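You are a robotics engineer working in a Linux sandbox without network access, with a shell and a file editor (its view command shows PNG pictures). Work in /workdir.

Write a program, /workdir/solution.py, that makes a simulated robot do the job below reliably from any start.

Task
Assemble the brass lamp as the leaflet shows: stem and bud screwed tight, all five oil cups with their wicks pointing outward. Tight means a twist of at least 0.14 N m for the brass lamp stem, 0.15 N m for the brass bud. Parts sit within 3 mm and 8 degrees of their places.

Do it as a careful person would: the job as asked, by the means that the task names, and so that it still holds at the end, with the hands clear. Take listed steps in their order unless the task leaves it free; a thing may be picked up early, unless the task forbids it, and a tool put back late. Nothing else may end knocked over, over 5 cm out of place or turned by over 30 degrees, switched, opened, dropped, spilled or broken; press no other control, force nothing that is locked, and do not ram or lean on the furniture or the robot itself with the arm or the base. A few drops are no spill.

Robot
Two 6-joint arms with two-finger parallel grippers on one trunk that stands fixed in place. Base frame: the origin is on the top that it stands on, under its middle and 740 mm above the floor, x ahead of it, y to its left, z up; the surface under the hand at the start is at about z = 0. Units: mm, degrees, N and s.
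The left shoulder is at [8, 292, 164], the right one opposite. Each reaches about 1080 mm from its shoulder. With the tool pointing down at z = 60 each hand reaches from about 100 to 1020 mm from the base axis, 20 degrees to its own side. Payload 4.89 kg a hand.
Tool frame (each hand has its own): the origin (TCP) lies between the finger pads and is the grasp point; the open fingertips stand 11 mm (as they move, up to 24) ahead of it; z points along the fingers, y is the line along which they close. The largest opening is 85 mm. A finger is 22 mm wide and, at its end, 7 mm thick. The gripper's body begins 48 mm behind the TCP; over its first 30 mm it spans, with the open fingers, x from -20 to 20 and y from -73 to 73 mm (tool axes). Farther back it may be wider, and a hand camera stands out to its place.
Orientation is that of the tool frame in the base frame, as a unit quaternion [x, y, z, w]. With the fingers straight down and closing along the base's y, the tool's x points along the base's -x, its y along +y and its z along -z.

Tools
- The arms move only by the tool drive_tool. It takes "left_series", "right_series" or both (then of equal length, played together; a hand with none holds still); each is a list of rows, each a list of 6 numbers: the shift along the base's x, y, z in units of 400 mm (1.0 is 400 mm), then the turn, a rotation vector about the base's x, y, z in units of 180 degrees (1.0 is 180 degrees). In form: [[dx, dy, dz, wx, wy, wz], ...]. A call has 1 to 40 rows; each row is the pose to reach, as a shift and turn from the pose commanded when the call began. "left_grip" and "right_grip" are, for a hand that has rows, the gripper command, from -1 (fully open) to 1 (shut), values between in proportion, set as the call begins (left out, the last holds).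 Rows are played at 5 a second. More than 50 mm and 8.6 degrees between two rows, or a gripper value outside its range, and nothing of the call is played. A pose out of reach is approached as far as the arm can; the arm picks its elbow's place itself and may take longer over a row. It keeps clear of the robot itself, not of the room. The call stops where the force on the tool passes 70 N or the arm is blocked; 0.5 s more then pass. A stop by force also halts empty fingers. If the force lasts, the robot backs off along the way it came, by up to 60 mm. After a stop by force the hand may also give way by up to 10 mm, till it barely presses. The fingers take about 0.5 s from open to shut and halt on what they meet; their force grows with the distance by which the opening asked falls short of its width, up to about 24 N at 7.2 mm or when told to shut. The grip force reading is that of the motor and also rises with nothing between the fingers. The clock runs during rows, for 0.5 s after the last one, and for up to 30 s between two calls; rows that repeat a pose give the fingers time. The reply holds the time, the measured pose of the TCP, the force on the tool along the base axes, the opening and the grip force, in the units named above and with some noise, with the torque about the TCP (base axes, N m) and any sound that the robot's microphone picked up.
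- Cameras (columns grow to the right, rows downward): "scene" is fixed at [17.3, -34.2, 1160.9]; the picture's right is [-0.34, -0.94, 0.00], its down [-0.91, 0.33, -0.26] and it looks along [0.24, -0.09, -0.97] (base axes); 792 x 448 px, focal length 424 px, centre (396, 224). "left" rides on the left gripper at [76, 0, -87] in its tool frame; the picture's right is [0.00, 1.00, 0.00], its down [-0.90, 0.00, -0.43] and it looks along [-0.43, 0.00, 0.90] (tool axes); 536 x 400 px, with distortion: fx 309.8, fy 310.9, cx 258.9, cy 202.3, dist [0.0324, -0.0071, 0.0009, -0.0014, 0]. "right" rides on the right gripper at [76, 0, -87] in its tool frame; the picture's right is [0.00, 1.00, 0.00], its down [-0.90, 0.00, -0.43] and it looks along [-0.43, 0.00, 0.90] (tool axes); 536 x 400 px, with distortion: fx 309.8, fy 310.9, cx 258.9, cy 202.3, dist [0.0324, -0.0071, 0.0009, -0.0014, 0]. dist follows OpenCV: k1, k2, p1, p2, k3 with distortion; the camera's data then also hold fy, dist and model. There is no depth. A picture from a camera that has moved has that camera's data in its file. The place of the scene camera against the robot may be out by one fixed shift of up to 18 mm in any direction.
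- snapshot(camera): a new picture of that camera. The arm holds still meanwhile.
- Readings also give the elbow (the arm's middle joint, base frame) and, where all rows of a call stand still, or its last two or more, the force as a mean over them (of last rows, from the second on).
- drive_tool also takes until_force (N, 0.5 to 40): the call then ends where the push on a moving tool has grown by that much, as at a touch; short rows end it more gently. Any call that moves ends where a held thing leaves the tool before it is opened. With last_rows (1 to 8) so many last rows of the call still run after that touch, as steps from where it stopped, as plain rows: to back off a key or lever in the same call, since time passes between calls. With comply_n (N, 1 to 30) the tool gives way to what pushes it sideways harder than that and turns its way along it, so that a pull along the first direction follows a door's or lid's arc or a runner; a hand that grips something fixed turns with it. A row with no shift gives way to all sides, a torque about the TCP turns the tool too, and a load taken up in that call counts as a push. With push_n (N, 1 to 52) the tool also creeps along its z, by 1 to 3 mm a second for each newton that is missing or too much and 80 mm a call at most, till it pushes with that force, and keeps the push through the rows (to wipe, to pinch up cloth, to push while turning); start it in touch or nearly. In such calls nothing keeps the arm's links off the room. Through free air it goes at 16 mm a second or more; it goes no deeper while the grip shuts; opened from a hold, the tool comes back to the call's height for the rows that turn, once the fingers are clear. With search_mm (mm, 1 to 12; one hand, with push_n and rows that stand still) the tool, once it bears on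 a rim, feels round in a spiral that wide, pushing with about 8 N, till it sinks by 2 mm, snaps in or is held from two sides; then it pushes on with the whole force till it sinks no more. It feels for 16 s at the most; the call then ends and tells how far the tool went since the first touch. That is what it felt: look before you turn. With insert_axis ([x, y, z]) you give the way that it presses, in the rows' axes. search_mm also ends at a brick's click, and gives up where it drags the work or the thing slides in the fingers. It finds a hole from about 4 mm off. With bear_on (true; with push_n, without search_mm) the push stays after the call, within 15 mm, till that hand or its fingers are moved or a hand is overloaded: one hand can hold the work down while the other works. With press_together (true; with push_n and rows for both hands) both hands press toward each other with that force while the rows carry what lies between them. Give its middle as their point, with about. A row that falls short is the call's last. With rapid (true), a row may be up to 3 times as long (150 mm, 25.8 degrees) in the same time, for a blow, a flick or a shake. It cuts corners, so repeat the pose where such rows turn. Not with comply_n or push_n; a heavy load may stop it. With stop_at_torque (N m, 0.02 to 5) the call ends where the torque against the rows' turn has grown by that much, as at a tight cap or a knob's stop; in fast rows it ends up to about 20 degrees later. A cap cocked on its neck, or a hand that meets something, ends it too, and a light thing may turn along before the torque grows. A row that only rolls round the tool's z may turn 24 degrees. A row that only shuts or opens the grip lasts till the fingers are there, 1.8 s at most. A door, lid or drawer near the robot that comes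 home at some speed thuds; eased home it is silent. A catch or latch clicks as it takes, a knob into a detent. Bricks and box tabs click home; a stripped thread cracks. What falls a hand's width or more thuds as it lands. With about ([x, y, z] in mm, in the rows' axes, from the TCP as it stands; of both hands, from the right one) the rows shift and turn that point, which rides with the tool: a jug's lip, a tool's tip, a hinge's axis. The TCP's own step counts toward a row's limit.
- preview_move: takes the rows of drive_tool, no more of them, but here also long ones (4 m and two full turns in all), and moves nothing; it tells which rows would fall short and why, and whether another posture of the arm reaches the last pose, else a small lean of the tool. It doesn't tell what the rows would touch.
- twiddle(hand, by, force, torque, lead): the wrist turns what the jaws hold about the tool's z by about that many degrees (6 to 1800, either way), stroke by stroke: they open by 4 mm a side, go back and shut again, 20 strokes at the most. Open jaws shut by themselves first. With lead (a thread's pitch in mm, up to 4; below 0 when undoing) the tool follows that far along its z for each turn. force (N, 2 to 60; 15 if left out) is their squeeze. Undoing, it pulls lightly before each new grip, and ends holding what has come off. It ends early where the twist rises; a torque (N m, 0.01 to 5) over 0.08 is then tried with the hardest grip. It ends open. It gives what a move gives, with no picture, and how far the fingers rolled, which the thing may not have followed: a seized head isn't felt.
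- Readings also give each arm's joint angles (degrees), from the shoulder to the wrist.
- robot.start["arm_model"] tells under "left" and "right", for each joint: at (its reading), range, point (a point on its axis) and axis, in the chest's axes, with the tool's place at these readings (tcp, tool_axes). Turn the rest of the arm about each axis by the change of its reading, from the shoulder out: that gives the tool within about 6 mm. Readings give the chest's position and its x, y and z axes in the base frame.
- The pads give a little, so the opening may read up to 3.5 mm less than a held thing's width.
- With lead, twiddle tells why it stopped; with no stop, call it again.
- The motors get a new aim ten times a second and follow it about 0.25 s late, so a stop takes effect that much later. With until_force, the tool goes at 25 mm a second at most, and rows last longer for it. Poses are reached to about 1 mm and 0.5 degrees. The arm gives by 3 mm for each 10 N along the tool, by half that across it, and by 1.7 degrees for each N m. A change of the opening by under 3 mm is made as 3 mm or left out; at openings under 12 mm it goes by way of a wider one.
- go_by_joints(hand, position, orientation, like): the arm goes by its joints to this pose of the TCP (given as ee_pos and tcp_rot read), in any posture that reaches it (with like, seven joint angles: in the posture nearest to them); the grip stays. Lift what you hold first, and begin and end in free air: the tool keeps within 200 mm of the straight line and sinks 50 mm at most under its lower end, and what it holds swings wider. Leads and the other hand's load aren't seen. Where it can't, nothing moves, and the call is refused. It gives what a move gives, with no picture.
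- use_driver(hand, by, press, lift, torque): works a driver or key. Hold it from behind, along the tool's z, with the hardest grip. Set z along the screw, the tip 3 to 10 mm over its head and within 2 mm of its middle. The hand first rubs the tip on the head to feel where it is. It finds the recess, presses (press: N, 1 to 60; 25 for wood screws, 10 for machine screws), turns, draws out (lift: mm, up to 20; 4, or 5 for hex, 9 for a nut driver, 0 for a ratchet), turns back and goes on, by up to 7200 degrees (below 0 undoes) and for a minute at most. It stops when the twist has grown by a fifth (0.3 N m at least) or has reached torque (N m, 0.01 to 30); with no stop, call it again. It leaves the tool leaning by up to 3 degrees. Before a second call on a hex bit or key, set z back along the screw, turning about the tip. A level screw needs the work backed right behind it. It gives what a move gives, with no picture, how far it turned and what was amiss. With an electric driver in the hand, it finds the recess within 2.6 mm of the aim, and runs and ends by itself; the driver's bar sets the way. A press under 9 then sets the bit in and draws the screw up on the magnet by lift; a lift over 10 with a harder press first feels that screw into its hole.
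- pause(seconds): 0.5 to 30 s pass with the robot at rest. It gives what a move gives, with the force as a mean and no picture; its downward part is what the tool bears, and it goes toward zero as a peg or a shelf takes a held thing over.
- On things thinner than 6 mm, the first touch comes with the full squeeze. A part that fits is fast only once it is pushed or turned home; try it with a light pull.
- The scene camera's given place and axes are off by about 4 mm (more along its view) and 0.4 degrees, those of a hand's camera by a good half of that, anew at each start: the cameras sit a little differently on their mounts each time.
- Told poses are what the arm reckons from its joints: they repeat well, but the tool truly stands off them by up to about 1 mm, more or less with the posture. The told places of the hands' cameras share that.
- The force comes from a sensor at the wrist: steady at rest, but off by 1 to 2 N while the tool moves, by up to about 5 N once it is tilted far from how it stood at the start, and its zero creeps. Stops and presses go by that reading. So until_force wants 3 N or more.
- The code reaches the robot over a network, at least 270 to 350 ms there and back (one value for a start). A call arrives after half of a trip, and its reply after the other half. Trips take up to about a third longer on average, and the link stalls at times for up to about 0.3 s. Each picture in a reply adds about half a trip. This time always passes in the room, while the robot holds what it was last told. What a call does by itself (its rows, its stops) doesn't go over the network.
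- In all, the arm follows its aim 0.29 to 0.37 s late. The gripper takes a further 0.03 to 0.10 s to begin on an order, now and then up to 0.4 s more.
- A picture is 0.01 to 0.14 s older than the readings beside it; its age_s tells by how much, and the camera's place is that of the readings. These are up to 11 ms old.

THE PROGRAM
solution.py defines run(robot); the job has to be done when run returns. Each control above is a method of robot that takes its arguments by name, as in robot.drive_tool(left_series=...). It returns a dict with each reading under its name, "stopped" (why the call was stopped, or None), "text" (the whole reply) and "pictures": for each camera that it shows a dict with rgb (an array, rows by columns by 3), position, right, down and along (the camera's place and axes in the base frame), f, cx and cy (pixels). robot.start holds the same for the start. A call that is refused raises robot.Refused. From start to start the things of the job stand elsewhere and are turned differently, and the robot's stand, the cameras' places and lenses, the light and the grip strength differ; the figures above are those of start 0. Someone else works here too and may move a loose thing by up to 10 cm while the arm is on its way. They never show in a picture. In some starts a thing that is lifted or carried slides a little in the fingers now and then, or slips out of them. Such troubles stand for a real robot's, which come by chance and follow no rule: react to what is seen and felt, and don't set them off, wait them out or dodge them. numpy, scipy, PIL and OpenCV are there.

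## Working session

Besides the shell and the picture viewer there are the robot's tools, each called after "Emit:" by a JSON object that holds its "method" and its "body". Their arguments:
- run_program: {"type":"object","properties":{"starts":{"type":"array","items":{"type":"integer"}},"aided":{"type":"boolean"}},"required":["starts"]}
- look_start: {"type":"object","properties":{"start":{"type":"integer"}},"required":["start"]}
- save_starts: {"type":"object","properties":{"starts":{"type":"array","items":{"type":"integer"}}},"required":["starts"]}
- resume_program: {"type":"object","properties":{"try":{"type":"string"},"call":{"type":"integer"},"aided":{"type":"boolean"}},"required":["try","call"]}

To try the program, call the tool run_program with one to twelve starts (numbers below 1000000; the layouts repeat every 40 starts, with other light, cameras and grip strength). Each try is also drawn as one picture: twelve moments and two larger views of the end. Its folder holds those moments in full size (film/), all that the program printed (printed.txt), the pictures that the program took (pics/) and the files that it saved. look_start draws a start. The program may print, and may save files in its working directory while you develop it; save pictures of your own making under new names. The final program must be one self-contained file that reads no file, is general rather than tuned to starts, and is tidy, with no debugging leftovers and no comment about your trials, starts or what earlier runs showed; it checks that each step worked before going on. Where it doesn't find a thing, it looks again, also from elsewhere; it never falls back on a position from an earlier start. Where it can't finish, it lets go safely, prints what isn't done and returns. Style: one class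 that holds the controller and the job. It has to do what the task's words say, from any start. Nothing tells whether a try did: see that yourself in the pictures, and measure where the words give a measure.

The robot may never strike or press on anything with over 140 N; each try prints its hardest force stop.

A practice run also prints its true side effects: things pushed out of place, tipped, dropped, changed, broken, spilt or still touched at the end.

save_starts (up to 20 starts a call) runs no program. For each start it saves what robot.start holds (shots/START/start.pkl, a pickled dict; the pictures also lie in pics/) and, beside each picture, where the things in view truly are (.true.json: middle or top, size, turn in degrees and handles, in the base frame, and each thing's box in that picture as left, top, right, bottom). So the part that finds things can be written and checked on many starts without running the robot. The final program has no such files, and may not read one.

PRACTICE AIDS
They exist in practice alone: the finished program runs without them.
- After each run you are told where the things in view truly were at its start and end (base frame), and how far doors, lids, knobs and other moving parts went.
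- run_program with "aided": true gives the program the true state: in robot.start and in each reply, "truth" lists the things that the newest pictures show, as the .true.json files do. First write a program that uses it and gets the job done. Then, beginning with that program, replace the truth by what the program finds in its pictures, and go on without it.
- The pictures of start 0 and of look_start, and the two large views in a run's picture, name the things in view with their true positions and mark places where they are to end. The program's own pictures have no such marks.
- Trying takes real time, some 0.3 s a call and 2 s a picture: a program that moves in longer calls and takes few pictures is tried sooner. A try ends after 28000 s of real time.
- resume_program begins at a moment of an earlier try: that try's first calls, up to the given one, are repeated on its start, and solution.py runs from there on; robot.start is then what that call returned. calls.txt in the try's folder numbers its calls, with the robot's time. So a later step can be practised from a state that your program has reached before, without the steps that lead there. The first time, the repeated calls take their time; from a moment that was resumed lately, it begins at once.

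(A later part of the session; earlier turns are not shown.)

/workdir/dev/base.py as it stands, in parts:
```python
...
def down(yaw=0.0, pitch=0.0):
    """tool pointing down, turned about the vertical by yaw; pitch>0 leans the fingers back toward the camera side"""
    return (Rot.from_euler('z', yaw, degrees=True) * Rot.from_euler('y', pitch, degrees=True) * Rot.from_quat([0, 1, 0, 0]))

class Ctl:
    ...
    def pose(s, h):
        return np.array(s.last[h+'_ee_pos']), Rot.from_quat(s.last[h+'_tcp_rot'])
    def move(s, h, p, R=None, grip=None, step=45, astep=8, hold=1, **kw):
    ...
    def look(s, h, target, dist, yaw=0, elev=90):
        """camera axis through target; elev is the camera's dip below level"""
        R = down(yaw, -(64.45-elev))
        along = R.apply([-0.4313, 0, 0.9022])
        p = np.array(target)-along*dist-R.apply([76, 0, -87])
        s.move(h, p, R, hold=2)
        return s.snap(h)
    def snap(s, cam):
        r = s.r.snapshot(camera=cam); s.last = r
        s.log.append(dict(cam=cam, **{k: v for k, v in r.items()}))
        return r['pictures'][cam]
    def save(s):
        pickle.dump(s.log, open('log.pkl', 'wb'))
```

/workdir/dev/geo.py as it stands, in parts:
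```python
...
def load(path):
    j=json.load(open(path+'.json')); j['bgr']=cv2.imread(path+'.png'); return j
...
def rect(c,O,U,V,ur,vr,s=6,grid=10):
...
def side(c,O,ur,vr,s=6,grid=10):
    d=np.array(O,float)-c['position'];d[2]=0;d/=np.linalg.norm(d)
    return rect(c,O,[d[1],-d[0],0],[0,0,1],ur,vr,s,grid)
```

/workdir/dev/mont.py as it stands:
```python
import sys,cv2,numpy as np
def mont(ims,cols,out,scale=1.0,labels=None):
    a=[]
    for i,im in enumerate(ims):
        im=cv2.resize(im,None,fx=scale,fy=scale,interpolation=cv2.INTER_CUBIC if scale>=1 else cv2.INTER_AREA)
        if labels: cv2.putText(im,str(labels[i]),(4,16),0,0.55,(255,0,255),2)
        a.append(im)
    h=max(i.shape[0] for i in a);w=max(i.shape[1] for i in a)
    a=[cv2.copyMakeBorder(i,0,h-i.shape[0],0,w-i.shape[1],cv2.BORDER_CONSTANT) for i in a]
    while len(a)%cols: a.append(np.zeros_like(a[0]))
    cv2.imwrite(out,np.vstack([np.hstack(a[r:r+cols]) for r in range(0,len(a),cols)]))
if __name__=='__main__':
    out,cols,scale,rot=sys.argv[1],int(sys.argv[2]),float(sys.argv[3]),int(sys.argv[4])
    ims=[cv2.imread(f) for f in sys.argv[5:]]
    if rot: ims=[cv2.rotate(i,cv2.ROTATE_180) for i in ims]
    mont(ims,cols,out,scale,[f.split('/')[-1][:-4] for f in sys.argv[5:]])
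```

View /workdir/pics/a.png

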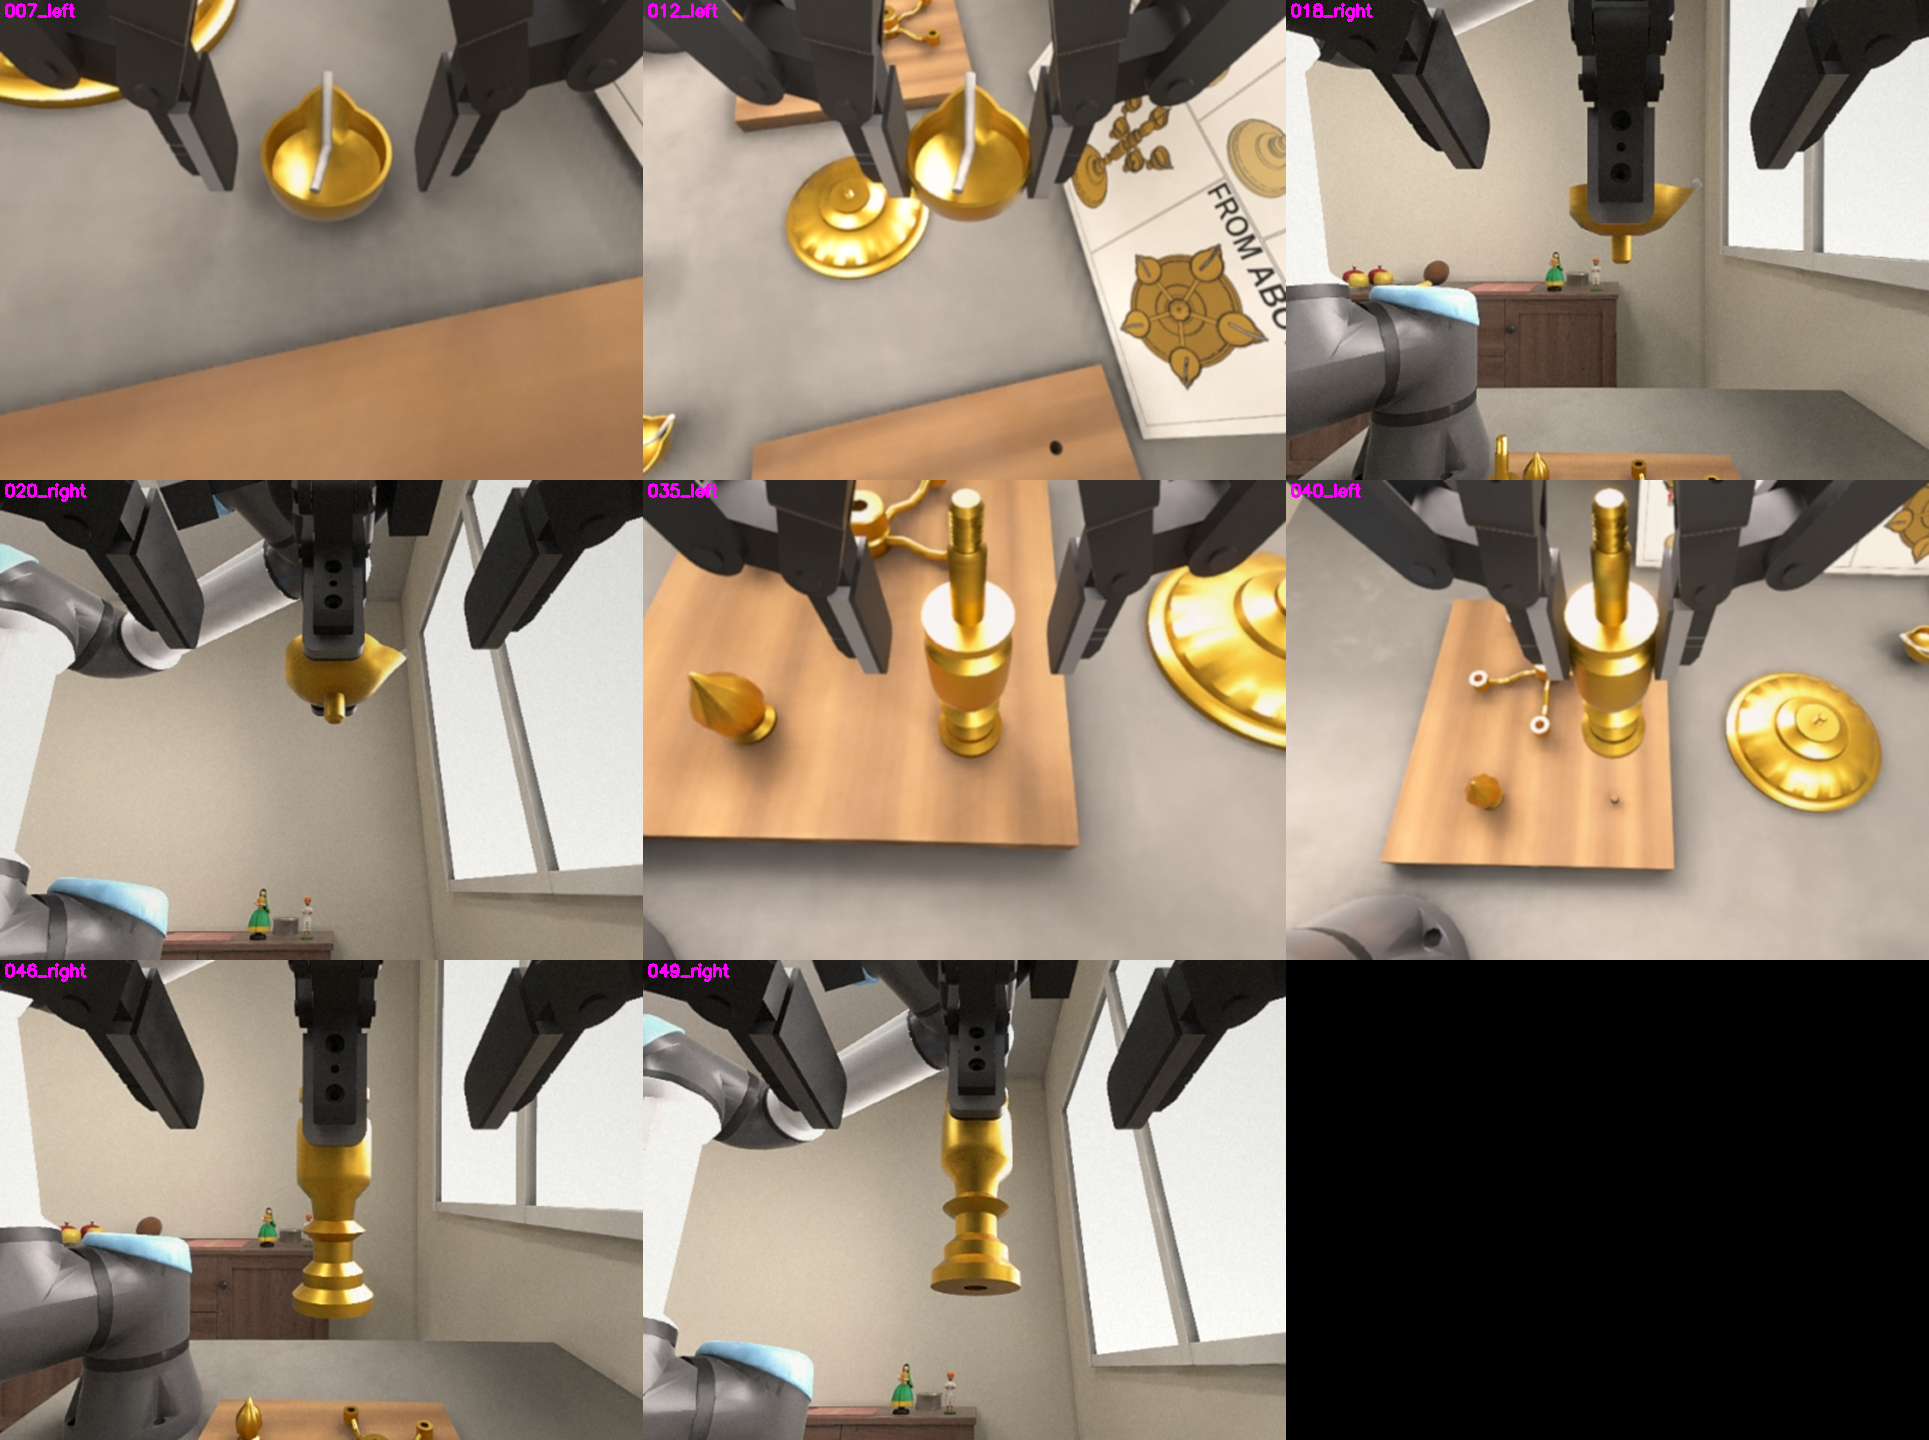

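```bash
cd /workdir; python3 - <<'E'
import sys; sys.path.insert(0,'dev')
from geo import *
P='runs/007_start0/pics/'
a=side(load(P+'018_right'),[299.7,99.9,320.2-37.6],(-30,38),(-6,40),12,5)
b=side(load(P+'046_right'),[300.3,99.8,319.9-85],(-22,22),(-8,90),10,5)
c=rect(load(P+'007_left'),[373,-87.4,26],[np.cos(np.radians(78)),np.sin(np.radians(78)),0],[-np.sin(np.radians(78)),np.cos(np.radians(78)),0],(-30,38),(-27,27),7.5,5)
d=side(load('runs/005_start0/pics/029_right'),[212,349,20],(-22,22),(-8,52),7,5)
c=np.hstack([cv2.copyMakeBorder(i,0,428-i.shape[0],0,0,0) for i in (c,d)])[:,:816]
cv2.imwrite('pics/a.png',np.hstack([np.vstack([a,c])[:980],b]))
E
cat > dev/e4.py <<'E'
def g(w): return 1-2*w/85
def short(c, h='right'):
    r = c.last
    print('   >>', {k: v for k, v in r.items() if k.startswith(h) and 'joint' not in k and 'elbow' not in k}, r['stopped'])
    print('   TEXT', [l for l in r['text'].split('\n') if not l.startswith(('left', 'right_', 'chest', 'time'))])
    c.cmd[h] = c.pose(h)
def tr(c, *names):
    c.snap('scene')
    print('   TRUTH', [(t['name'], t['centre'], t['yaw'], t['tilt'], t['foot_top_z']) for t in c.last['truth'] if any(n in t['name'] for n in names)])
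def run(robot):
    c = Ctl(robot); h = 'right'
    c.move('left', [450, 650, 320])
    c.move(h, [400, -100, 300])
    R = down(45)
    c.move(h, [210, 239, 220], R, grip=g(55))
    c.move(h, [210, 239, 105], step=20, hold=2)
    c.move(h, [210, 239, 105], grip=1, hold=4)
    c.move(h, [210, 239, 170], step=15)
    c.move(h, [279, 54, 150], hold=3)
    c.snap(h)
    c.move(h, [279, 54, 115], step=2, until_force=4, hold=0)
    c.last = robot.pause(seconds=1); short(c)
    tr(c, 'stem', 'foot')
    c.last = robot.drive_tool(right_series=[[0]*6]*5, push_n=10, search_mm=4); short(c)
    tr(c, 'stem', 'foot')
    c.snap(h)
    for k in range(3):
        c.last = robot.twiddle(hand=h, by=720, force=20, torque=0.2, lead=1.25); short(c)
        tr(c, 'stem', 'foot')
    c.snap(h)
    c.save()
E
cat dev/base.py dev/e4.py > solution.py
```

```text
(no output)
```

View /workdir/pics/a.png

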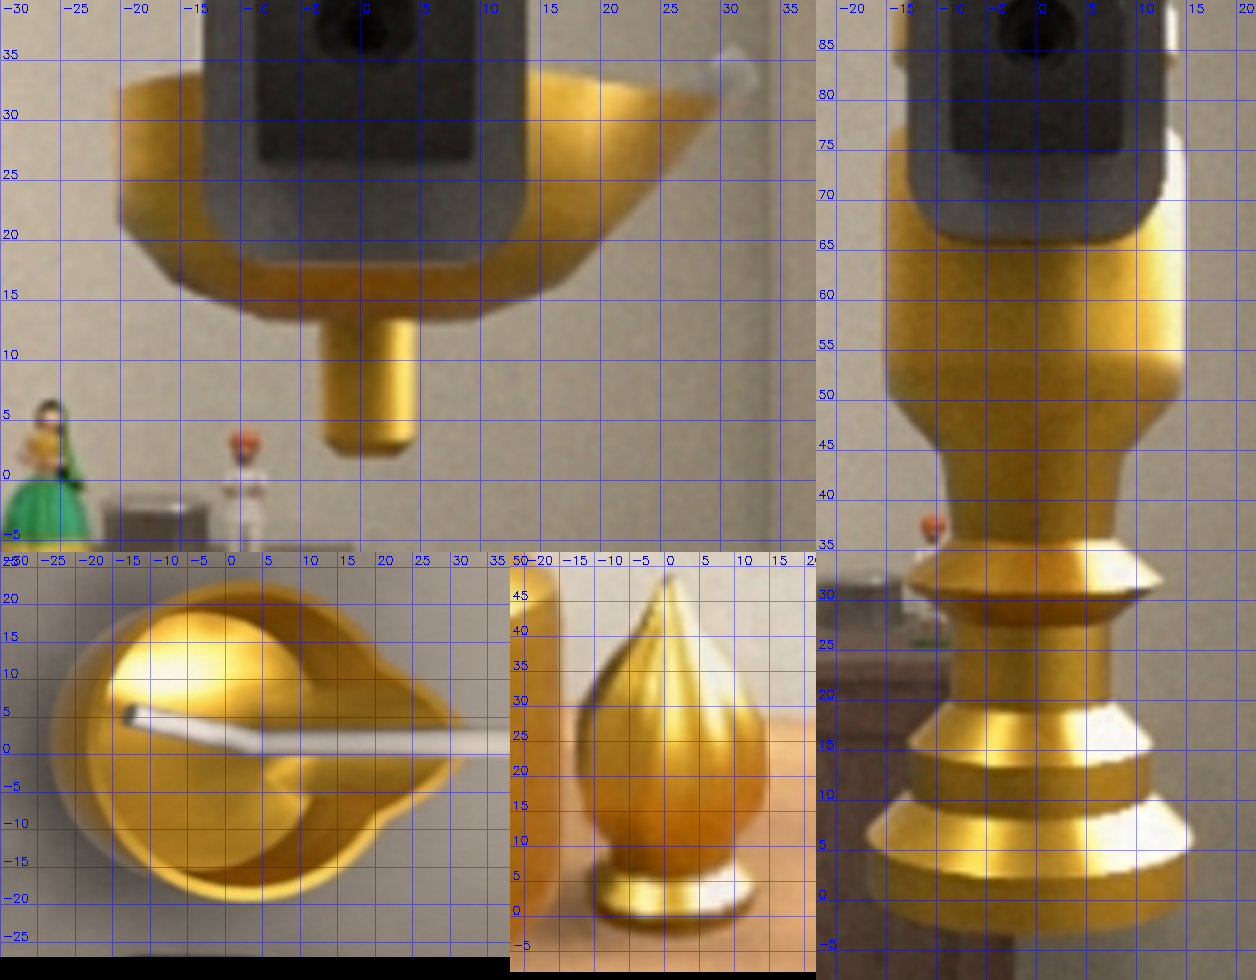

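Emit:
{"method": "run_program", "body": {"starts": [0], "aided": true}}

```text
start 0: the program ran to its end; ended at 55 s after 21 calls; force stops 0; side effects: samai foot is still touched; picture: runs/008_start0/film.png
truly, at the start (base frame, mm): brass lamp foot middle [279.0, 54.0, 24.0], turned -79.0 degrees; five-armed brass bracket middle [335.0, 306.0, 33.0], turned -91.0 degrees; brass oil cup middle [530.0, -295.0, 15.0], turned 151.0 degrees; brass oil cup middle [113.0, -126.0, 15.0], turned 118.0 degrees; brass oil cup middle [325.0, -245.0, 24.0], turned -90.0 degrees; brass oil cup middle [374.0, -83.0, 15.0], turned 168.0 degrees; brass lamp stem middle [210.0, 239.0, 80.0], turned -91.0 degrees; brass bud middle [212.0, 349.0, 42.0], turned -91.0 degrees; brass lamp leaflet middle [595.0, 1.0, 133.0], turned -93.0 degrees; oil cup board middle [330.0, -265.0, 10.0], turned -90.0 degrees
truly, at the end (base frame, mm): brass lamp foot middle [279.0, 54.0, 24.0], turned -79.0 degrees; five-armed brass bracket middle [335.0, 306.0, 33.0], turned -91.0 degrees; brass oil cup middle [530.0, -295.0, 15.0], turned 151.0 degrees; brass oil cup middle [113.0, -126.0, 15.0], turned 118.0 degrees; brass oil cup middle [44.0, -282.0, 15.0], turned 40.0 degrees; brass lamp stem middle [210.0, 239.0, 80.0], turned -91.0 degrees; stem board middle [296.0, 307.0, 16.0], turned -91.0 degrees; brass lamp leaflet middle [595.0, 1.0, 133.0], turned -93.0 degrees; oil cup board middle [330.0, -265.0, 10.0], turned -90.0 degrees
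 47.0]), ('brass lamp stem', [210.0, 239.0, 80.0], -91.0, 0, [20.0, 141.0]), ('stem board', [296.0, 307.0, 16.0], -91.0, 0, [0.0, 32.0])]
   >> {'right_ee_pos': [281.8, 52.3, 70.6], 'right_tcp_rot': [-0.34, 0.94, 0.002, 0.0], 'right_contact_force': [-0.8, 0.6, 6.9], 'right_mean force': [-0.63, 0.23, 6.56], 'right_moment': [0.07, 0.1, 0.0], 'right_opening': 0.0, 'right_finger_force': 19.3} None
   TEXT ["right joints allow a turn about the tool's z of: [160.0, -180.0]", 'the right tool went since the first touch: [3.4, -1.7, 0.0]']
   TRUTH [('brass lamp foot', [279.0, 54.0, 24.0], -79.0, 0, [0.0, 47.0]), ('brass lamp stem', [210.0, 239.0, 80.0], -91.0, 0, [20.0, 141.0]), ('stem board', [296.0, 307.0, 16.0], -91.0, 0, [0.0, 32.0])]
   >> {'right_ee_pos': [280.9, 51.9, 70.6], 'right_tcp_rot': [-0.34, 0.94, 0.0, 0.0], 'right_contact_force': [0.2, -0.2, 0.2], 'right_mean force': [0.58, 0.0, 1.2], 'right_moment': [0.01, 0.05, 0.01], 'right_opening': 0.0, 'right_finger_force': 19.2} the jaws are shut, and hold nothing
   TEXT ['fingers rolled: 0.0', 'strokes: 0', 'stopped: the jaws are shut, and hold nothing']
   TRUTH [('brass lamp foot', [279.0, 54.0, 24.0], -79.0, 0, [0.0, 47.0]), ('brass lamp stem', [210.0, 239.0, 80.0], -91.0, 0, [20.0, 141.0]), ('stem board', [296.0, 307.0, 16.0], -91.0, 0, [0.0, 32.0])]
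   >> {'right_ee_pos': [280.9, 51.9, 70.6], 'right_tcp_rot': [-0.34, 0.94, 0.0, 0.0], 'right_contact_force': [0.3, 0.0, 0.0], 'right_mean force': [0.22, -0.17, 0.06], 'right_moment': [-0.01, 0.05, 0.0], 'right_opening': 0.0, 'right_finger_force': 19.0} the jaws are shut, and hold nothing
   TEXT ['fingers rolled: 0.0', 'strokes: 0', 'stopped: the jaws are shut, and hold nothing']
   TRUTH [('brass lamp foot', [279.0, 54.0, 24.0], -79.0, 0, [0.0, 47.0]), ('brass lamp stem', [210.0, 239.0, 80.0], -91.0, 0, [20.0, 141.0]), ('stem board', [296.0, 307.0, 16.0], -91.0, 0, [0.0, 32.0])]
   >> {'right_ee_pos': [280.9, 51.9, 70.6], 'right_tcp_rot': [-0.34, 0.94, 0.0, 0.0], 'right_contact_force': [0.2, -0.3, 0.0], 'right_mean force': [0.22, -0.12, 0.06], 'right_moment': [0.03, 0.03, 0.0], 'right_opening': 0.0, 'right_finger_force': 18.5} the jaws are shut, and hold nothing
   TEXT ['fingers rolled: 0.0', 'strokes: 0', 'stopped: the jaws are shut, and hold nothing']
   TRUTH [('brass lamp foot', [279.0, 54.0, 24.0], -79.0, 0, [0.0, 47.0]), ('brass lamp stem', [210.0, 239.0, 80.0], -91.0, 0, [20.0, 141.0]), ('stem board', [296.0, 307.0, 16.0], -91.0, 0, [0.0, 32.0])]
```

```bash
cd /workdir; head -8 runs/008_start0/printed.txt | cut -c1-250; python3 dev/mont.py pics/a.png 2 0.9 0 $(ls runs/008_start0/film/* | sed -n '2,3p'); ls runs/008_start0/film/
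```

```text
left move [450. 650. 320.] -> [449.8 649.7 320.4] ang 0.11 F [0.3, -0.4, -0.1] M [0.05, 0.04, 0.0] op 85.3 0.0 t 3.6 None []
right move [ 400. -100.  300.] -> [399.7 -99.7 300. ] ang 0.00 F [0.2, -0.6, 0.2] M [0.09, 0.03, 0.01] op 85.3 0.0 t 6.5 None []
right move [210. 239. 220.] -> [231.4 199.4 229.5] ang 5.23 F [0.1, 0.0, 0.3] M [0.0, 0.02, 0.01] op 55.1 0.1 t 9.3 None []
right move [210. 239. 105.] -> [230.4 202.1 220.7] ang 0.04 F [-0.4, -0.2, 0.6] M [0.04, -0.07, 0.02] op 55.1 0.0 t 10.5 None []
right move [210. 239. 105.] -> [230.3 202.  220.8] ang 0.11 F [-0.4, -0.2, 0.6] M [0.03, -0.07, 0.01] op 0.0 19.4 t 12.3 None []
right move [210. 239. 170.] -> [229.  204.9 216.4] ang 0.11 F [0.0, 0.0, -0.1] M [0.0, 0.01, 0.02] op 0.0 18.8 t 13.6 None []
right move [279.  54. 150.] -> [278.5  54.1 149.6] ang 0.11 F [0.2, -0.4, 0.2] M [0.06, 0.04, 0.0] op 0.0 19.1 t 16.0 None []
right move [279.  54. 115.] -> [278.4  54.1 115.1] ang 0.11 F [0.2, -0.2, 0.4] M [0.02, 0.02, 0.02] op 0.0 18.9 t 21.1 None []
00_0s.png
01_6s.png
02_12s.png
03_21s.png
04_23s.png
05_44s.png
06_44s.png
07_45s.png
08_48s.png
09_51s.png
10_54s.png
11_55s.png
```

View /workdir/pics/a.png

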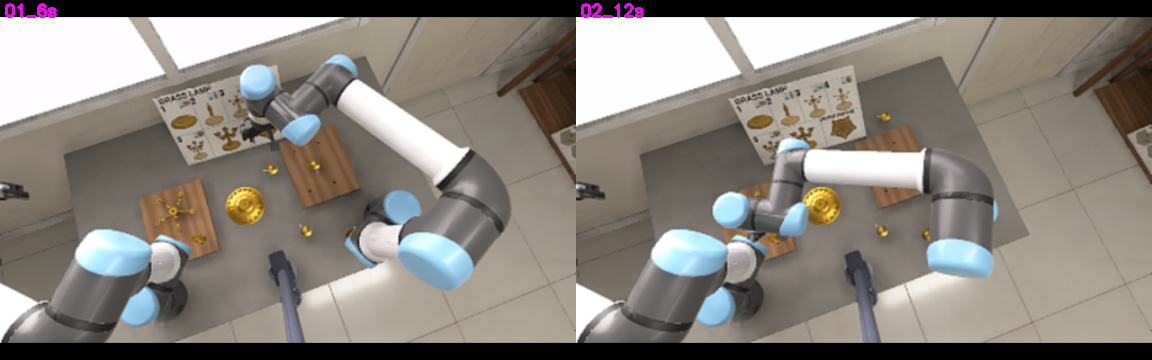

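```bash
cd /workdir; python3 - <<'E'
s=open('dev/e4.py').read()
s=s.replace("h='right'","h='left'").replace("('left', 'right_', 'chest', 'time')","('left_', 'right_', 'chest', 'time')").replace("h = 'right'","h = 'left'")
s=s.replace("    c.move('left', [450, 650, 320])\n    c.move(h, [400, -100, 300])\n    R = down(45)\n","""    c.move(h, [400, 300, 300])
    p = c.cmd[h][0]
    for tgt in ([212, 349, 55], [230, 330, 55], [50, 0, 40], [100, -200, 40]):
        r = robot.preview_move(left_series=[list((np.array([tgt[0], tgt[1], 300])-p)/400)+[0, 0, 0], list((np.array(tgt)-p)/400)+[0, 0, 0]])
        print('PREVIEW', tgt, r)
    R = down(0)
""").replace("right_series","left_series")
open('dev/e4.py','w').write(s)
E
cat dev/base.py dev/e4.py > solution.py
```

```text
(no output)
```

Emit:
{"method": "run_program", "body": {"starts": [0], "aided": true}}

```text
start 0: the program ran to its end; ended at 159 s after 24 calls; force stops 0; side effects: none; picture: runs/009_start0/film.png
truly, at the start (base frame, mm): brass lamp foot middle [279.0, 54.0, 24.0], turned -79.0 degrees; five-armed brass bracket middle [335.0, 306.0, 33.0], turned -91.0 degrees; brass oil cup middle [530.0, -295.0, 15.0], turned 151.0 degrees; brass oil cup middle [113.0, -126.0, 15.0], turned 118.0 degrees; brass oil cup middle [325.0, -245.0, 24.0], turned -90.0 degrees; brass oil cup middle [374.0, -83.0, 15.0], turned 168.0 degrees; brass lamp stem middle [210.0, 239.0, 80.0], turned -91.0 degrees; brass bud middle [212.0, 349.0, 42.0], turned -91.0 degrees; brass lamp leaflet middle [595.0, 1.0, 133.0], turned -93.0 degrees; oil cup board middle [330.0, -265.0, 10.0], turned -90.0 degrees
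truly, at the end (base frame, mm): brass lamp foot middle [277.0, 57.0, 24.0], turned -81.0 degrees; five-armed brass bracket middle [335.0, 306.0, 33.0], turned -91.0 degrees; brass oil cup middle [530.0, -295.0, 15.0], turned 151.0 degrees; brass oil cup middle [113.0, -126.0, 15.0], turned 118.0 degrees; brass oil cup middle [325.0, -245.0, 24.0], turned -90.0 degrees; brass oil cup middle [374.0, -83.0, 15.0], turned 168.0 degrees; brass lamp stem middle [277.0, 57.0, 96.0], turned -93.0 degrees; brass bud middle [212.0, 349.0, 42.0], turned -91.0 degrees; stem board middle [296.0, 307.0, 16.0], turned -91.0 degrees; brass lamp leaflet middle [595.0, 1.0, 133.0], turned -93.0 degrees; oil cup board middle [330.0, -265.0, 10.0], turned -90.0 degrees
 0, [0.0, 47.0]), ('brass lamp stem', [279.0, 54.0, 101.0], -91.0, 0, [41.0, 162.0]), ('stem board', [296.0, 307.0, 16.0], -91.0, 0, [0.0, 32.0])]
   >> {'left_ee_pos': [277.9, 56.3, 124.8], 'left_tcp_rot': [0.009, 1.0, 0.0, -0.002], 'left_contact_force': [-4.3, 2.4, 4.2], 'left_mean force': [-0.6, 0.19, 4.21], 'left_moment': [0.12, 0.11, 0.05], 'left_opening': 29.9, 'left_finger_force': 23.9} None
   TEXT ["left joints allow a turn about the tool's z of: [210.0, -130.0]", 'the left tool went since the first touch: [-1.1, 2.4, -1.6]']
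   TRUTH [('brass lamp foot', [277.0, 57.0, 24.0], -81.0, 0, [0.0, 47.0]), ('brass lamp stem', [277.0, 57.0, 101.0], -95.0, 0, [41.0, 162.0]), ('stem board', [296.0, 307.0, 16.0], -91.0, 0, [0.0, 32.0])]
   >> {'left_ee_pos': [277.3, 57.0, 123.2], 'left_tcp_rot': [1.0, 0.0, -0.005, 0.001], 'left_contact_force': [0.0, -0.4, -0.6], 'left_mean force': [-0.23, -0.37, -1.13], 'left_moment': [0.07, 0.0, -0.01], 'left_opening': 45.7, 'left_finger_force': 0.1} None
   TEXT ['fingers rolled: 720.0', 'strokes: 5']
   TRUTH [('brass lamp foot', [277.0, 57.0, 24.0], -81.0, 0, [0.0, 47.0]), ('brass lamp stem', [277.0, 57.0, 99.0], -94.0, 0, [39.0, 159.0]), ('stem board', [296.0, 307.0, 16.0], -91.0, 0, [0.0, 32.0])]
   >> {'left_ee_pos': [277.0, 56.9, 119.5], 'left_tcp_rot': [0.838, 0.546, -0.005, -0.005], 'left_contact_force': [0.2, -0.2, -0.1], 'left_mean force': [0.09, -0.44, -0.06], 'left_moment': [0.04, 0.02, 0.0], 'left_opening': 45.4, 'left_finger_force': 0.1} the twist at the wrist rose to the torque asked for
   TEXT ['fingers rolled: 668.0', 'strokes: 6', 'stopped: the twist at the wrist rose to the torque asked for']
   TRUTH [('brass lamp foot', [277.0, 57.0, 24.0], -81.0, 0, [0.0, 47.0]), ('brass lamp stem', [277.0, 57.0, 96.0], -93.0, 0, [36.0, 157.0]), ('stem board', [296.0, 307.0, 16.0], -91.0, 0, [0.0, 32.0])]
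   >> {'left_ee_pos': [276.7, 57.0, 119.7], 'left_tcp_rot': [0.837, 0.547, -0.005, -0.002], 'left_contact_force': [0.2, -0.2, -0.2], 'left_mean force': [-0.11, -0.46, -0.11], 'left_moment': [0.06, 0.03, 0.01], 'left_opening': 45.4, 'left_finger_force': 0.0} the twist at the wrist rose to the torque asked for
   TEXT ['fingers rolled: 0.0', 'strokes: 2', 'stopped: the twist at the wrist rose to the torque asked for']
   TRUTH [('brass lamp foot', [277.0, 57.0, 24.0], -81.0, 0, [0.0, 47.0]), ('brass lamp stem', [277.0, 57.0, 96.0], -93.0, 0, [36.0, 157.0]), ('stem board', [296.0, 307.0, 16.0], -91.0, 0, [0.0, 32.0])]
```

```bash
cd /workdir; head -16 runs/009_start0/printed.txt | cut -c1-900
```

```text
left move [400. 300. 300.] -> [399.6 299.8 299.8] ang 0.11 F [0.6, 0.0, 0.1] M [0.02, 0.09, -0.01] op 85.3 0.0 t 2.5 None []
PREVIEW [212, 349, 55] {'stopped': None, 'text': "left hand would fall short: row 2 (row 2: the arm would meet the robot's body; short by 162.0 mm and 0.0 degrees; no clear posture reaches the last pose from here; it does with the tool turned by [0.0, 30.0, 0.0] degrees about the base axes)", 'left hand would fall short': "row 2 (row 2: the arm would meet the robot's body; short by 162.0 mm and 0.0 degrees; no clear posture reaches the last pose from here; it does with the tool turned by [0.0, 30.0, 0.0] degrees about the base axes)", 'truth': [{'name': 'brass lamp foot', 'centre': [279.0, 54.0, 24.0], 'size': [148.0, 148.0, 47.0], 'yaw': -79.0, 'tilt': 0, 'foot_top_z': [0.0, 47.0]}, {'name': 'five-armed brass bracket', 'centre': [335.0, 306.0, 33.0], 'size': [146.0, 139.0, 26.0], 'yaw': -91.0, 'tilt': 0, 'foot_top_z': [20.0, 46.0]}, {'name': 'brass oil cup', 'centre': [530.0, -295.0, 15
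PREVIEW [230, 330, 55] {'stopped': None, 'text': "left hand would fall short: row 2 (row 2: the arm would meet the robot's body; short by 92.0 mm and 0.0 degrees; no clear posture reaches the last pose from here; it does with the tool turned by [11.0, 11.0, 0.0] degrees about the base axes)", 'left hand would fall short': "row 2 (row 2: the arm would meet the robot's body; short by 92.0 mm and 0.0 degrees; no clear posture reaches the last pose from here; it does with the tool turned by [11.0, 11.0, 0.0] degrees about the base axes)", 'truth': [{'name': 'brass lamp foot', 'centre': [279.0, 54.0, 24.0], 'size': [148.0, 148.0, 47.0], 'yaw': -79.0, 'tilt': 0, 'foot_top_z': [0.0, 47.0]}, {'name': 'five-armed brass bracket', 'centre': [335.0, 306.0, 33.0], 'size': [146.0, 139.0, 26.0], 'yaw': -91.0, 'tilt': 0, 'foot_top_z': [20.0, 46.0]}, {'name': 'brass oil cup', 'centre': [530.0, -295.0, 15
PREVIEW [50, 0, 40] {'stopped': None, 'text': "left hand would fall short: row 2 (row 2: the arm would meet the robot's body; short by 234.0 mm and 0.0 degrees; no clear posture reaches the last pose from here; it does with the tool turned by [-30.0, 0.0, 0.0] degrees about the base axes)", 'left hand would fall short': "row 2 (row 2: the arm would meet the robot's body; short by 234.0 mm and 0.0 degrees; no clear posture reaches the last pose from here; it does with the tool turned by [-30.0, 0.0, 0.0] degrees about the base axes)", 'truth': [{'name': 'brass lamp foot', 'centre': [279.0, 54.0, 24.0], 'size': [148.0, 148.0, 47.0], 'yaw': -79.0, 'tilt': 0, 'foot_top_z': [0.0, 47.0]}, {'name': 'five-armed brass bracket', 'centre': [335.0, 306.0, 33.0], 'size': [146.0, 139.0, 26.0], 'yaw': -91.0, 'tilt': 0, 'foot_top_z': [20.0, 46.0]}, {'name': 'brass oil cup', 'centre': [530.0, -295.0, 15.
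PREVIEW [100, -200, 40] {'stopped': None, 'text': 'left hand would fall short: row 1, 2 (row 1: the arm would meet the other arm; short by 70.0 mm and 0.0 degrees; no clear posture reaches the last pose from here)', 'left hand would fall short': 'row 1, 2 (row 1: the arm would meet the other arm; short by 70.0 mm and 0.0 degrees; no clear posture reaches the last pose from here)', 'truth': [{'name': 'brass lamp foot', 'centre': [279.0, 54.0, 24.0], 'size': [148.0, 148.0, 47.0], 'yaw': -79.0, 'tilt': 0, 'foot_top_z': [0.0, 47.0]}, {'name': 'five-armed brass bracket', 'centre': [335.0, 306.0, 33.0], 'size': [146.0, 139.0, 26.0], 'yaw': -91.0, 'tilt': 0, 'foot_top_z': [20.0, 46.0]}, {'name': 'brass oil cup', 'centre': [530.0, -295.0, 15.0], 'size': [42.0, 51.0, 29.0], 'yaw': 151.0, 'tilt': 0, 'foot_top_z': [0.0, 29.0]}, {'name': 'brass oil cup', 'centre': [113.0, -126.0, 15.0], 'size': [42.
left move [210. 239. 220.] -> [209.7 239.2 219.8] ang 0.11 F [0.8, 0.1, 0.4] M [-0.01, 0.12, -0.01] op 55.1 0.2 t 6.1 None []
left move [210. 239. 105.] -> [210.2 239.1 105.2] ang 0.00 F [0.5, -0.1, 0.3] M [0.02, 0.08, 0.02] op 55.1 0.0 t 8.8 None []
left move [210. 239. 105.] -> [210.2 239.3 105.4] ang 0.11 F [-0.2, 1.1, 0.9] M [0.05, 0.0, 0.01] op 29.9 23.3 t 11.0 None []
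left move [210. 239. 170.] -> [210.1 239.1 170.4] ang 0.00 F [0.1, 0.2, -4.1] M [-0.02, 0.01, -0.01] op 29.9 23.7 t 13.3 None []
left move [279.  54. 150.] -> [278.9  54.2 149.6] ang 0.00 F [-0.2, 0.5, -3.8] M [-0.08, -0.01, 0.01] op 29.9 23.8 t 15.9 None []
left move [279.  54. 115.] -> [278.8  54.2 126.7] ang 0.00 F [0.2, -0.3, -2.4] M [0.04, 0.05, 0.0] op 29.9 24.1 t 20.2 stopped in row 14 (left hand): the force on the tool changed by as much as was asked; the commanded pose now lies on the row's line, as far along as the tool got []
   >> {'left_ee_pos': [278.8, 54.2, 126.7], 'left_tcp_rot': [0.0, 1.0, 0.0, 0.0], 'left_contact_force': [0.0, -0.4, -2.8], 'left_mean force': [0.1, -0.24, -2.84], 'left_moment': [0.06, 0.03, 0.01], 'left_opening': 29.9, 'left_finger_force': 23.7} None
   TEXT []
   TRUTH [('brass lamp foot', [279.0, 54.0, 24.0], -79.0, 0, [0.0, 47.0]), ('brass lamp stem', [279.0, 54.0, 101.0], -91.0, 0, [41.0, 162.0]), ('stem board', [296.0, 307.0, 16.0], -91.0, 0, [0.0, 32.0])]
   >> {'left_ee_pos': [277.9, 56.3, 124.8], 'left_tcp_rot': [0.009, 1.0, 0.0, -0.002], 'left_contact_force': [-4.3, 2.4, 4.2], 'left_mean force': [-0.6, 0.19, 4.21], 'left_moment': [0.12, 0.11, 0.05], 'left_opening': 29.9, 'left_finger_force': 23.9} None
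   TEXT ["left joints allow a turn about the tool's z of: [210.0, -130.0]", 'the left tool went since the first touch: [-1.1, 2.4, -1.6]']
```

```bash
cd /workdir; tail -4 runs/009_start0/calls.txt; cat > dev/e5.py <<'E'
def g(w): return 1-2*w/85
def short(c, h='right'):
    r = c.last
    print('   >>', {k[len(h)+1:]: v for k, v in r.items() if k.startswith(h) and 'joint' not in k and 'elbow' not in k}, r['stopped'], r['time'])
    print('   TEXT', [l for l in r['text'].split('\n') if not l.startswith(('left_', 'right_', 'chest', 'time'))])
    c.cmd[h] = c.pose(h)
def tr(c, cam, *names):
    c.snap(cam)
    print('   TRUTH', [(t['name'], t['centre'], t['yaw'], t['tilt'], t['foot_top_z']) for t in c.last['truth'] if any(n in t['name'] for n in names)])
def run(robot):
    c = Ctl(robot); h = 'left'
    c.move(h, [277, 57, 260], grip=g(50))
    c.move(h, [341.5, 306, 200], down(0))
    c.move(h, [341.5, 306, 59], step=20, hold=2); c.snap(h)
    c.move(h, [341.5, 306, 59], grip=1, hold=4)
    c.move(h, [341.5, 306, 240], step=25); c.snap(h)
    c.move(h, [277, 57, 210], hold=3); c.snap(h)
    c.move(h, [277, 57, 155], step=2, until_force=4, hold=0)
    c.last = robot.pause(seconds=1); short(c, h)
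    tr(c, h, 'stem', 'foot', 'bracket')
    c.move(h, c.cmd[h][0], grip=g(50), hold=3)
    c.move(h, [277, 57, 280]); tr(c, h, 'stem', 'foot', 'bracket')
    c.move(h, [350, 400, 620])
    h = 'right'
    c.move(h, [400, -100, 320])
    R = down(90)
    c.move(h, [300, 349, 320], R, grip=g(50))
    c.move(h, [212, 349, 150], R); c.snap(h)
    c.move(h, [212, 349, 52], step=20, hold=2); c.snap(h)
    c.move(h, [212, 349, 52], grip=1, hold=4)
    c.move(h, [212, 349, 280], step=25); c.snap(h)
    c.move(h, [277, 57, 280], down(45))
    c.move(h, [277, 57, 200], hold=3); c.snap(h)
    c.move(h, [277, 57, 175], step=2, until_force=4, hold=0)
    c.last = robot.pause(seconds=1); short(c, h)
    tr(c, h, 'stem', 'foot', 'bracket', 'bud')
    for k in range(2):
        c.last = robot.twiddle(hand=h, by=1800, force=20, torque=0.2, lead=1.25); short(c, h)
        tr(c, h, 'stem', 'foot', 'bracket', 'bud')
    p = c.cmd[h][0]
    c.move(h, p+[0, 0, 80]); c.move(h, p+[0, 0, 80], down(0))
    c.look(h, [277, 57, 145], 200, 0, 90)
    c.look(h, [277, 57, 145], 200, 0, 64)
    c.move(h, [277, -50, 330], down(90))
    c.look(h, [277, 57, 145], 230, 90, 30)
    c.move(h, [325, -245, 300], down(0))
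    c.save()
E
cat dev/base.py dev/e5.py > solution.py
```

```text
21 144.5 s snapshot
22 157.4 s twiddle
23 157.7 s snapshot
24 158.3 s snapshot
```

Emit:
{"method": "resume_program", "body": {"try": "runs/009_start0", "call": 21, "aided": true}}

```text
start 0: the program ran to its end; ended at 230 s after 45 calls; force stops 0; side effects: none; picture: runs/010_start0/film.png
truly, at the start (base frame, mm): brass lamp foot middle [279.0, 54.0, 24.0], turned -79.0 degrees; five-armed brass bracket middle [335.0, 306.0, 33.0], turned -91.0 degrees; brass oil cup middle [530.0, -295.0, 15.0], turned 151.0 degrees; brass oil cup middle [113.0, -126.0, 15.0], turned 118.0 degrees; brass oil cup middle [325.0, -245.0, 24.0], turned -90.0 degrees; brass oil cup middle [374.0, -83.0, 15.0], turned 168.0 degrees; brass lamp stem middle [210.0, 239.0, 80.0], turned -91.0 degrees; brass bud middle [212.0, 349.0, 42.0], turned -91.0 degrees; brass lamp leaflet middle [595.0, 1.0, 133.0], turned -93.0 degrees; oil cup board middle [330.0, -265.0, 10.0], turned -90.0 degrees
truly, at the end (base frame, mm): brass lamp foot middle [277.0, 57.0, 24.0], turned -81.0 degrees; five-armed brass bracket middle [336.0, 307.0, 33.0], turned -92.0 degrees; brass oil cup middle [530.0, -295.0, 15.0], turned 151.0 degrees; brass oil cup middle [113.0, -126.0, 15.0], turned 118.0 degrees; brass oil cup middle [325.0, -245.0, 24.0], turned -90.0 degrees; brass oil cup middle [374.0, -83.0, 15.0], turned 168.0 degrees; brass lamp stem middle [277.0, 57.0, 96.0], turned -93.0 degrees; brass bud middle [212.0, 349.0, 42.0], turned -91.0 degrees; oil cup board middle [330.0, -265.0, 10.0], turned -90.0 degrees; brass lamp leaflet middle [595.0, 1.0, 133.0], turned -93.0 degrees
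lamp stem', [277.0, 57.0, 96.0], -93.0, 0, [36.0, 157.0]), ('brass bud', [212.0, 349.0, 42.0], -91.0, 0, [20.0, 64.0]), ('stem board', [296.0, 308.0, 16.0], -91.0, 0, [0.0, 32.0])]
   >> {'ee_pos': [276.4, 57.6, 180.2], 'tcp_rot': [-0.385, 0.923, 0.002, -0.003], 'contact_force': [0.0, 0.0, 0.1], 'mean force': [-0.15, -0.16, 0.14], 'moment': [-0.01, -0.01, 0.01], 'opening': 0.0, 'finger_force': 19.7} the jaws are shut, and hold nothing 206.5
   TEXT ['fingers rolled: 0.0', 'strokes: 0', 'stopped: the jaws are shut, and hold nothing']
   TRUTH [('brass lamp foot', [277.0, 57.0, 24.0], -81.0, 0, [0.0, 47.0]), ('five-armed brass bracket', [336.0, 307.0, 33.0], -92.0, 0, [20.0, 46.0]), ('brass lamp stem', [277.0, 57.0, 96.0], -93.0, 0, [36.0, 157.0]), ('brass bud', [212.0, 349.0, 42.0], -91.0, 0, [20.0, 64.0]), ('stem board', [296.0, 308.0, 16.0], -91.0, 0, [0.0, 32.0])]
   >> {'ee_pos': [276.4, 57.6, 180.2], 'tcp_rot': [-0.385, 0.923, 0.002, -0.003], 'contact_force': [-0.1, -0.2, 0.1], 'mean force': [-0.14, -0.1, 0.14], 'moment': [0.01, -0.02, 0.01], 'opening': 0.0, 'finger_force': 19.2} the jaws are shut, and hold nothing 209.6
   TEXT ['fingers rolled: 0.0', 'strokes: 0', 'stopped: the jaws are shut, and hold nothing']
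   TRUTH [('brass lamp foot', [277.0, 57.0, 24.0], -81.0, 0, [0.0, 47.0]), ('five-armed brass bracket', [336.0, 307.0, 33.0], -92.0, 0, [20.0, 46.0]), ('brass lamp stem', [277.0, 57.0, 96.0], -93.0, 0, [36.0, 157.0]), ('brass bud', [212.0, 349.0, 42.0], -91.0, 0, [20.0, 64.0]), ('stem board', [296.0, 308.0, 16.0], -91.0, 0, [0.0, 32.0])]
right move [276.4  57.6 260.2] -> [276.7  57.7 260.3] ang 0.00 F [0.0, 0.2, 0.1] M [-0.03, -0.01, 0.0] op 0.0 19.5 t 211.8 None []
right move [276.4  57.6 260.2] -> [276.7  57.7 260. ] ang 0.16 F [0.1, 0.2, -0.1] M [-0.03, 0.0, -0.01] op 0.0 19.4 t 214.2 None []
right move [308.   57.  233.7] -> [308.   56.9 234.3] ang 0.49 F [0.7, -0.5, -0.6] M [0.1, 0.12, 0.02] op 0.0 19.3 t 216.3 None []
right move [266.   57.  238.4] -> [266.3  56.7 238.3] ang 0.33 F [0.6, -0.2, -0.1] M [0.03, 0.08, 0.0] op 0.0 19.4 t 219.1 None []
right move [277. -50. 330.] -> [277.4 -50.6 330. ] ang 0.56 F [-0.5, 0.4, -0.4] M [-0.06, -0.08, 0.02] op 0.0 19.9 t 223.3 None []
right move [277.  -30.3 231.2] -> [277.1 -30.7 231.2] ang 0.47 F [1.5, -1.7, -1.2] M [0.3, 0.2, 0.15] op 0.0 19.4 t 225.7 None []
right move [ 325. -245.  300.] -> [ 325.2 -245.1  299.7] ang 0.38 F [-0.3, 0.1, -0.2] M [-0.02, -0.06, 0.01] op 0.0 19.6 t 229.8 None []
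```

```bash
cd /workdir; grep -v -e TRUTH -e TEXT runs/010_start0/printed.txt | head -23 | cut -c1-200; P=runs/010_start0/pics; python3 dev/mont.py pics/a.png 4 0.8 1 $(ls $P/*.png | grep -v /000 | head -8)
```

```text
left move [277.  57. 260.] -> [277.   57.  260.3] ang 0.11 F [0.2, -0.3, -1.4] M [0.04, 0.04, 0.0] op 50.0 0.0 t 146.7 None []
left move [341.5 306.  200. ] -> [341.3 306.1 200.2] ang 0.43 F [-0.1, -1.0, -0.2] M [0.16, -0.03, 0.01] op 50.0 0.1 t 150.9 None []
left move [341.5 306.   59. ] -> [341.  306.1  59.3] ang 0.51 F [-0.2, -0.3, 0.4] M [0.04, -0.02, 0.01] op 50.0 0.0 t 153.9 None []
left move [341.5 306.   59. ] -> [340.9 306.1  59.4] ang 0.41 F [-0.5, -0.5, 0.7] M [0.07, 0.0, 0.02] op 29.9 23.5 t 156.7 None []
left move [341.5 306.  240. ] -> [340.9 306.2 240.1] ang 0.51 F [-0.5, -0.6, -0.7] M [0.11, -0.08, -0.01] op 0.0 13.0 t 159.2 stopped in row 9 (left hand): the held thing left the tool; the commanded 
left move [277.  57. 210.] -> [277.   57.  209.6] ang 0.23 F [-0.7, 0.0, -0.4] M [0.0, -0.09, 0.01] op 0.0 13.2 t 162.6 None []
left move [277.  57. 155.] -> [277.2  56.9 180.5] ang 0.11 F [-0.2, -0.1, 0.6] M [0.05, -0.03, 0.01] op 0.0 12.7 t 167.4 stopped in row 17 (left hand): the force on the tool changed by as much as was 
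   >> {'ee_pos': [277.2, 56.9, 180.5], 'tcp_rot': [0.003, 1.0, 0.0, 0.002], 'contact_force': [-0.4, -0.1, 0.4], 'mean force': [-0.19, -0.14, 0.29], 'moment': [0.05, -0.04, 0.0], 'opening': 0.0, 'finge
left move [277.2  56.9 180.5] -> [277.2  56.8 180.7] ang 0.11 F [-0.2, -0.2, -0.2] M [0.04, -0.02, 0.01] op 50.4 0.0 t 172.1 None []
left move [277.  57. 280.] -> [276.8  57.  279.8] ang 0.11 F [-0.1, -0.4, -0.6] M [0.07, -0.01, -0.01] op 50.4 0.1 t 173.9 None []
left move [350. 400. 620.] -> [349.4 400.1 620. ] ang 0.16 F [-0.4, -0.4, -0.5] M [0.05, -0.04, 0.0] op 50.4 0.0 t 177.9 None []
right move [ 400. -100.  320.] -> [ 399.1 -100.2  320.4] ang 0.11 F [0.2, -0.4, 0.4] M [0.06, 0.02, 0.0] op 85.3 0.1 t 180.8 None []
right move [300. 349. 320.] -> [299.5 349.5 320.1] ang 0.08 F [0.4, -1.0, 0.1] M [0.13, 0.03, 0.0] op 50.0 0.2 t 184.4 None []
right move [212. 349. 150.] -> [228.6 348.8 183.6] ang 0.23 F [0.3, 0.4, -0.4] M [-0.06, 0.03, 0.0] op 50.0 0.0 t 186.4 None []
right move [212. 349.  52.] -> [228.8 348.7 182.4] ang 0.00 F [0.4, 0.3, -0.2] M [-0.05, 0.05, 0.01] op 50.0 0.2 t 188.1 None []
right move [212. 349.  52.] -> [228.8 348.7 182.5] ang 0.00 F [0.3, 0.5, -0.3] M [-0.07, 0.04, 0.02] op 0.0 19.4 t 190.5 None []
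right move [212. 349. 280.] -> [211.6 349.  279.8] ang 0.00 F [-0.1, -0.4, -1.0] M [0.06, -0.03, 0.01] op 0.0 19.1 t 192.5 None []
right move [277.  57. 280.] -> [276.2  57.7 279.6] ang 0.50 F [-0.3, 0.4, 0.0] M [-0.07, -0.05, 0.01] op 0.0 19.5 t 195.7 None []
right move [277.  57. 200.] -> [276.4  57.4 199.2] ang 0.50 F [0.3, -0.2, 0.3] M [0.02, 0.04, 0.01] op 0.0 19.0 t 197.7 None []
right move [277.  57. 175.] -> [276.4  57.6 180.2] ang 0.38 F [-0.3, -0.3, 0.4] M [0.0, -0.04, 0.01] op 0.0 18.9 t 201.6 stopped in row 12 (right hand): the force on the tool changed by as much as was
   >> {'ee_pos': [276.4, 57.6, 180.2], 'tcp_rot': [-0.385, 0.923, 0.002, -0.003], 'contact_force': [-0.2, -0.2, 0.3], 'mean force': [-0.16, -0.23, 0.16], 'moment': [0.0, -0.03, 0.01], 'opening': 0.0, 
   >> {'ee_pos': [276.4, 57.6, 180.2], 'tcp_rot': [-0.385, 0.923, 0.002, -0.003], 'contact_force': [0.0, 0.0, 0.1], 'mean force': [-0.15, -0.16, 0.14], 'moment': [-0.01, -0.01, 0.01], 'opening': 0.0, 
   >> {'ee_pos': [276.4, 57.6, 180.2], 'tcp_rot': [-0.385, 0.923, 0.002, -0.003], 'contact_force': [-0.1, -0.2, 0.1], 'mean force': [-0.14, -0.1, 0.14], 'moment': [0.01, -0.02, 0.01], 'opening': 0.0, 
```

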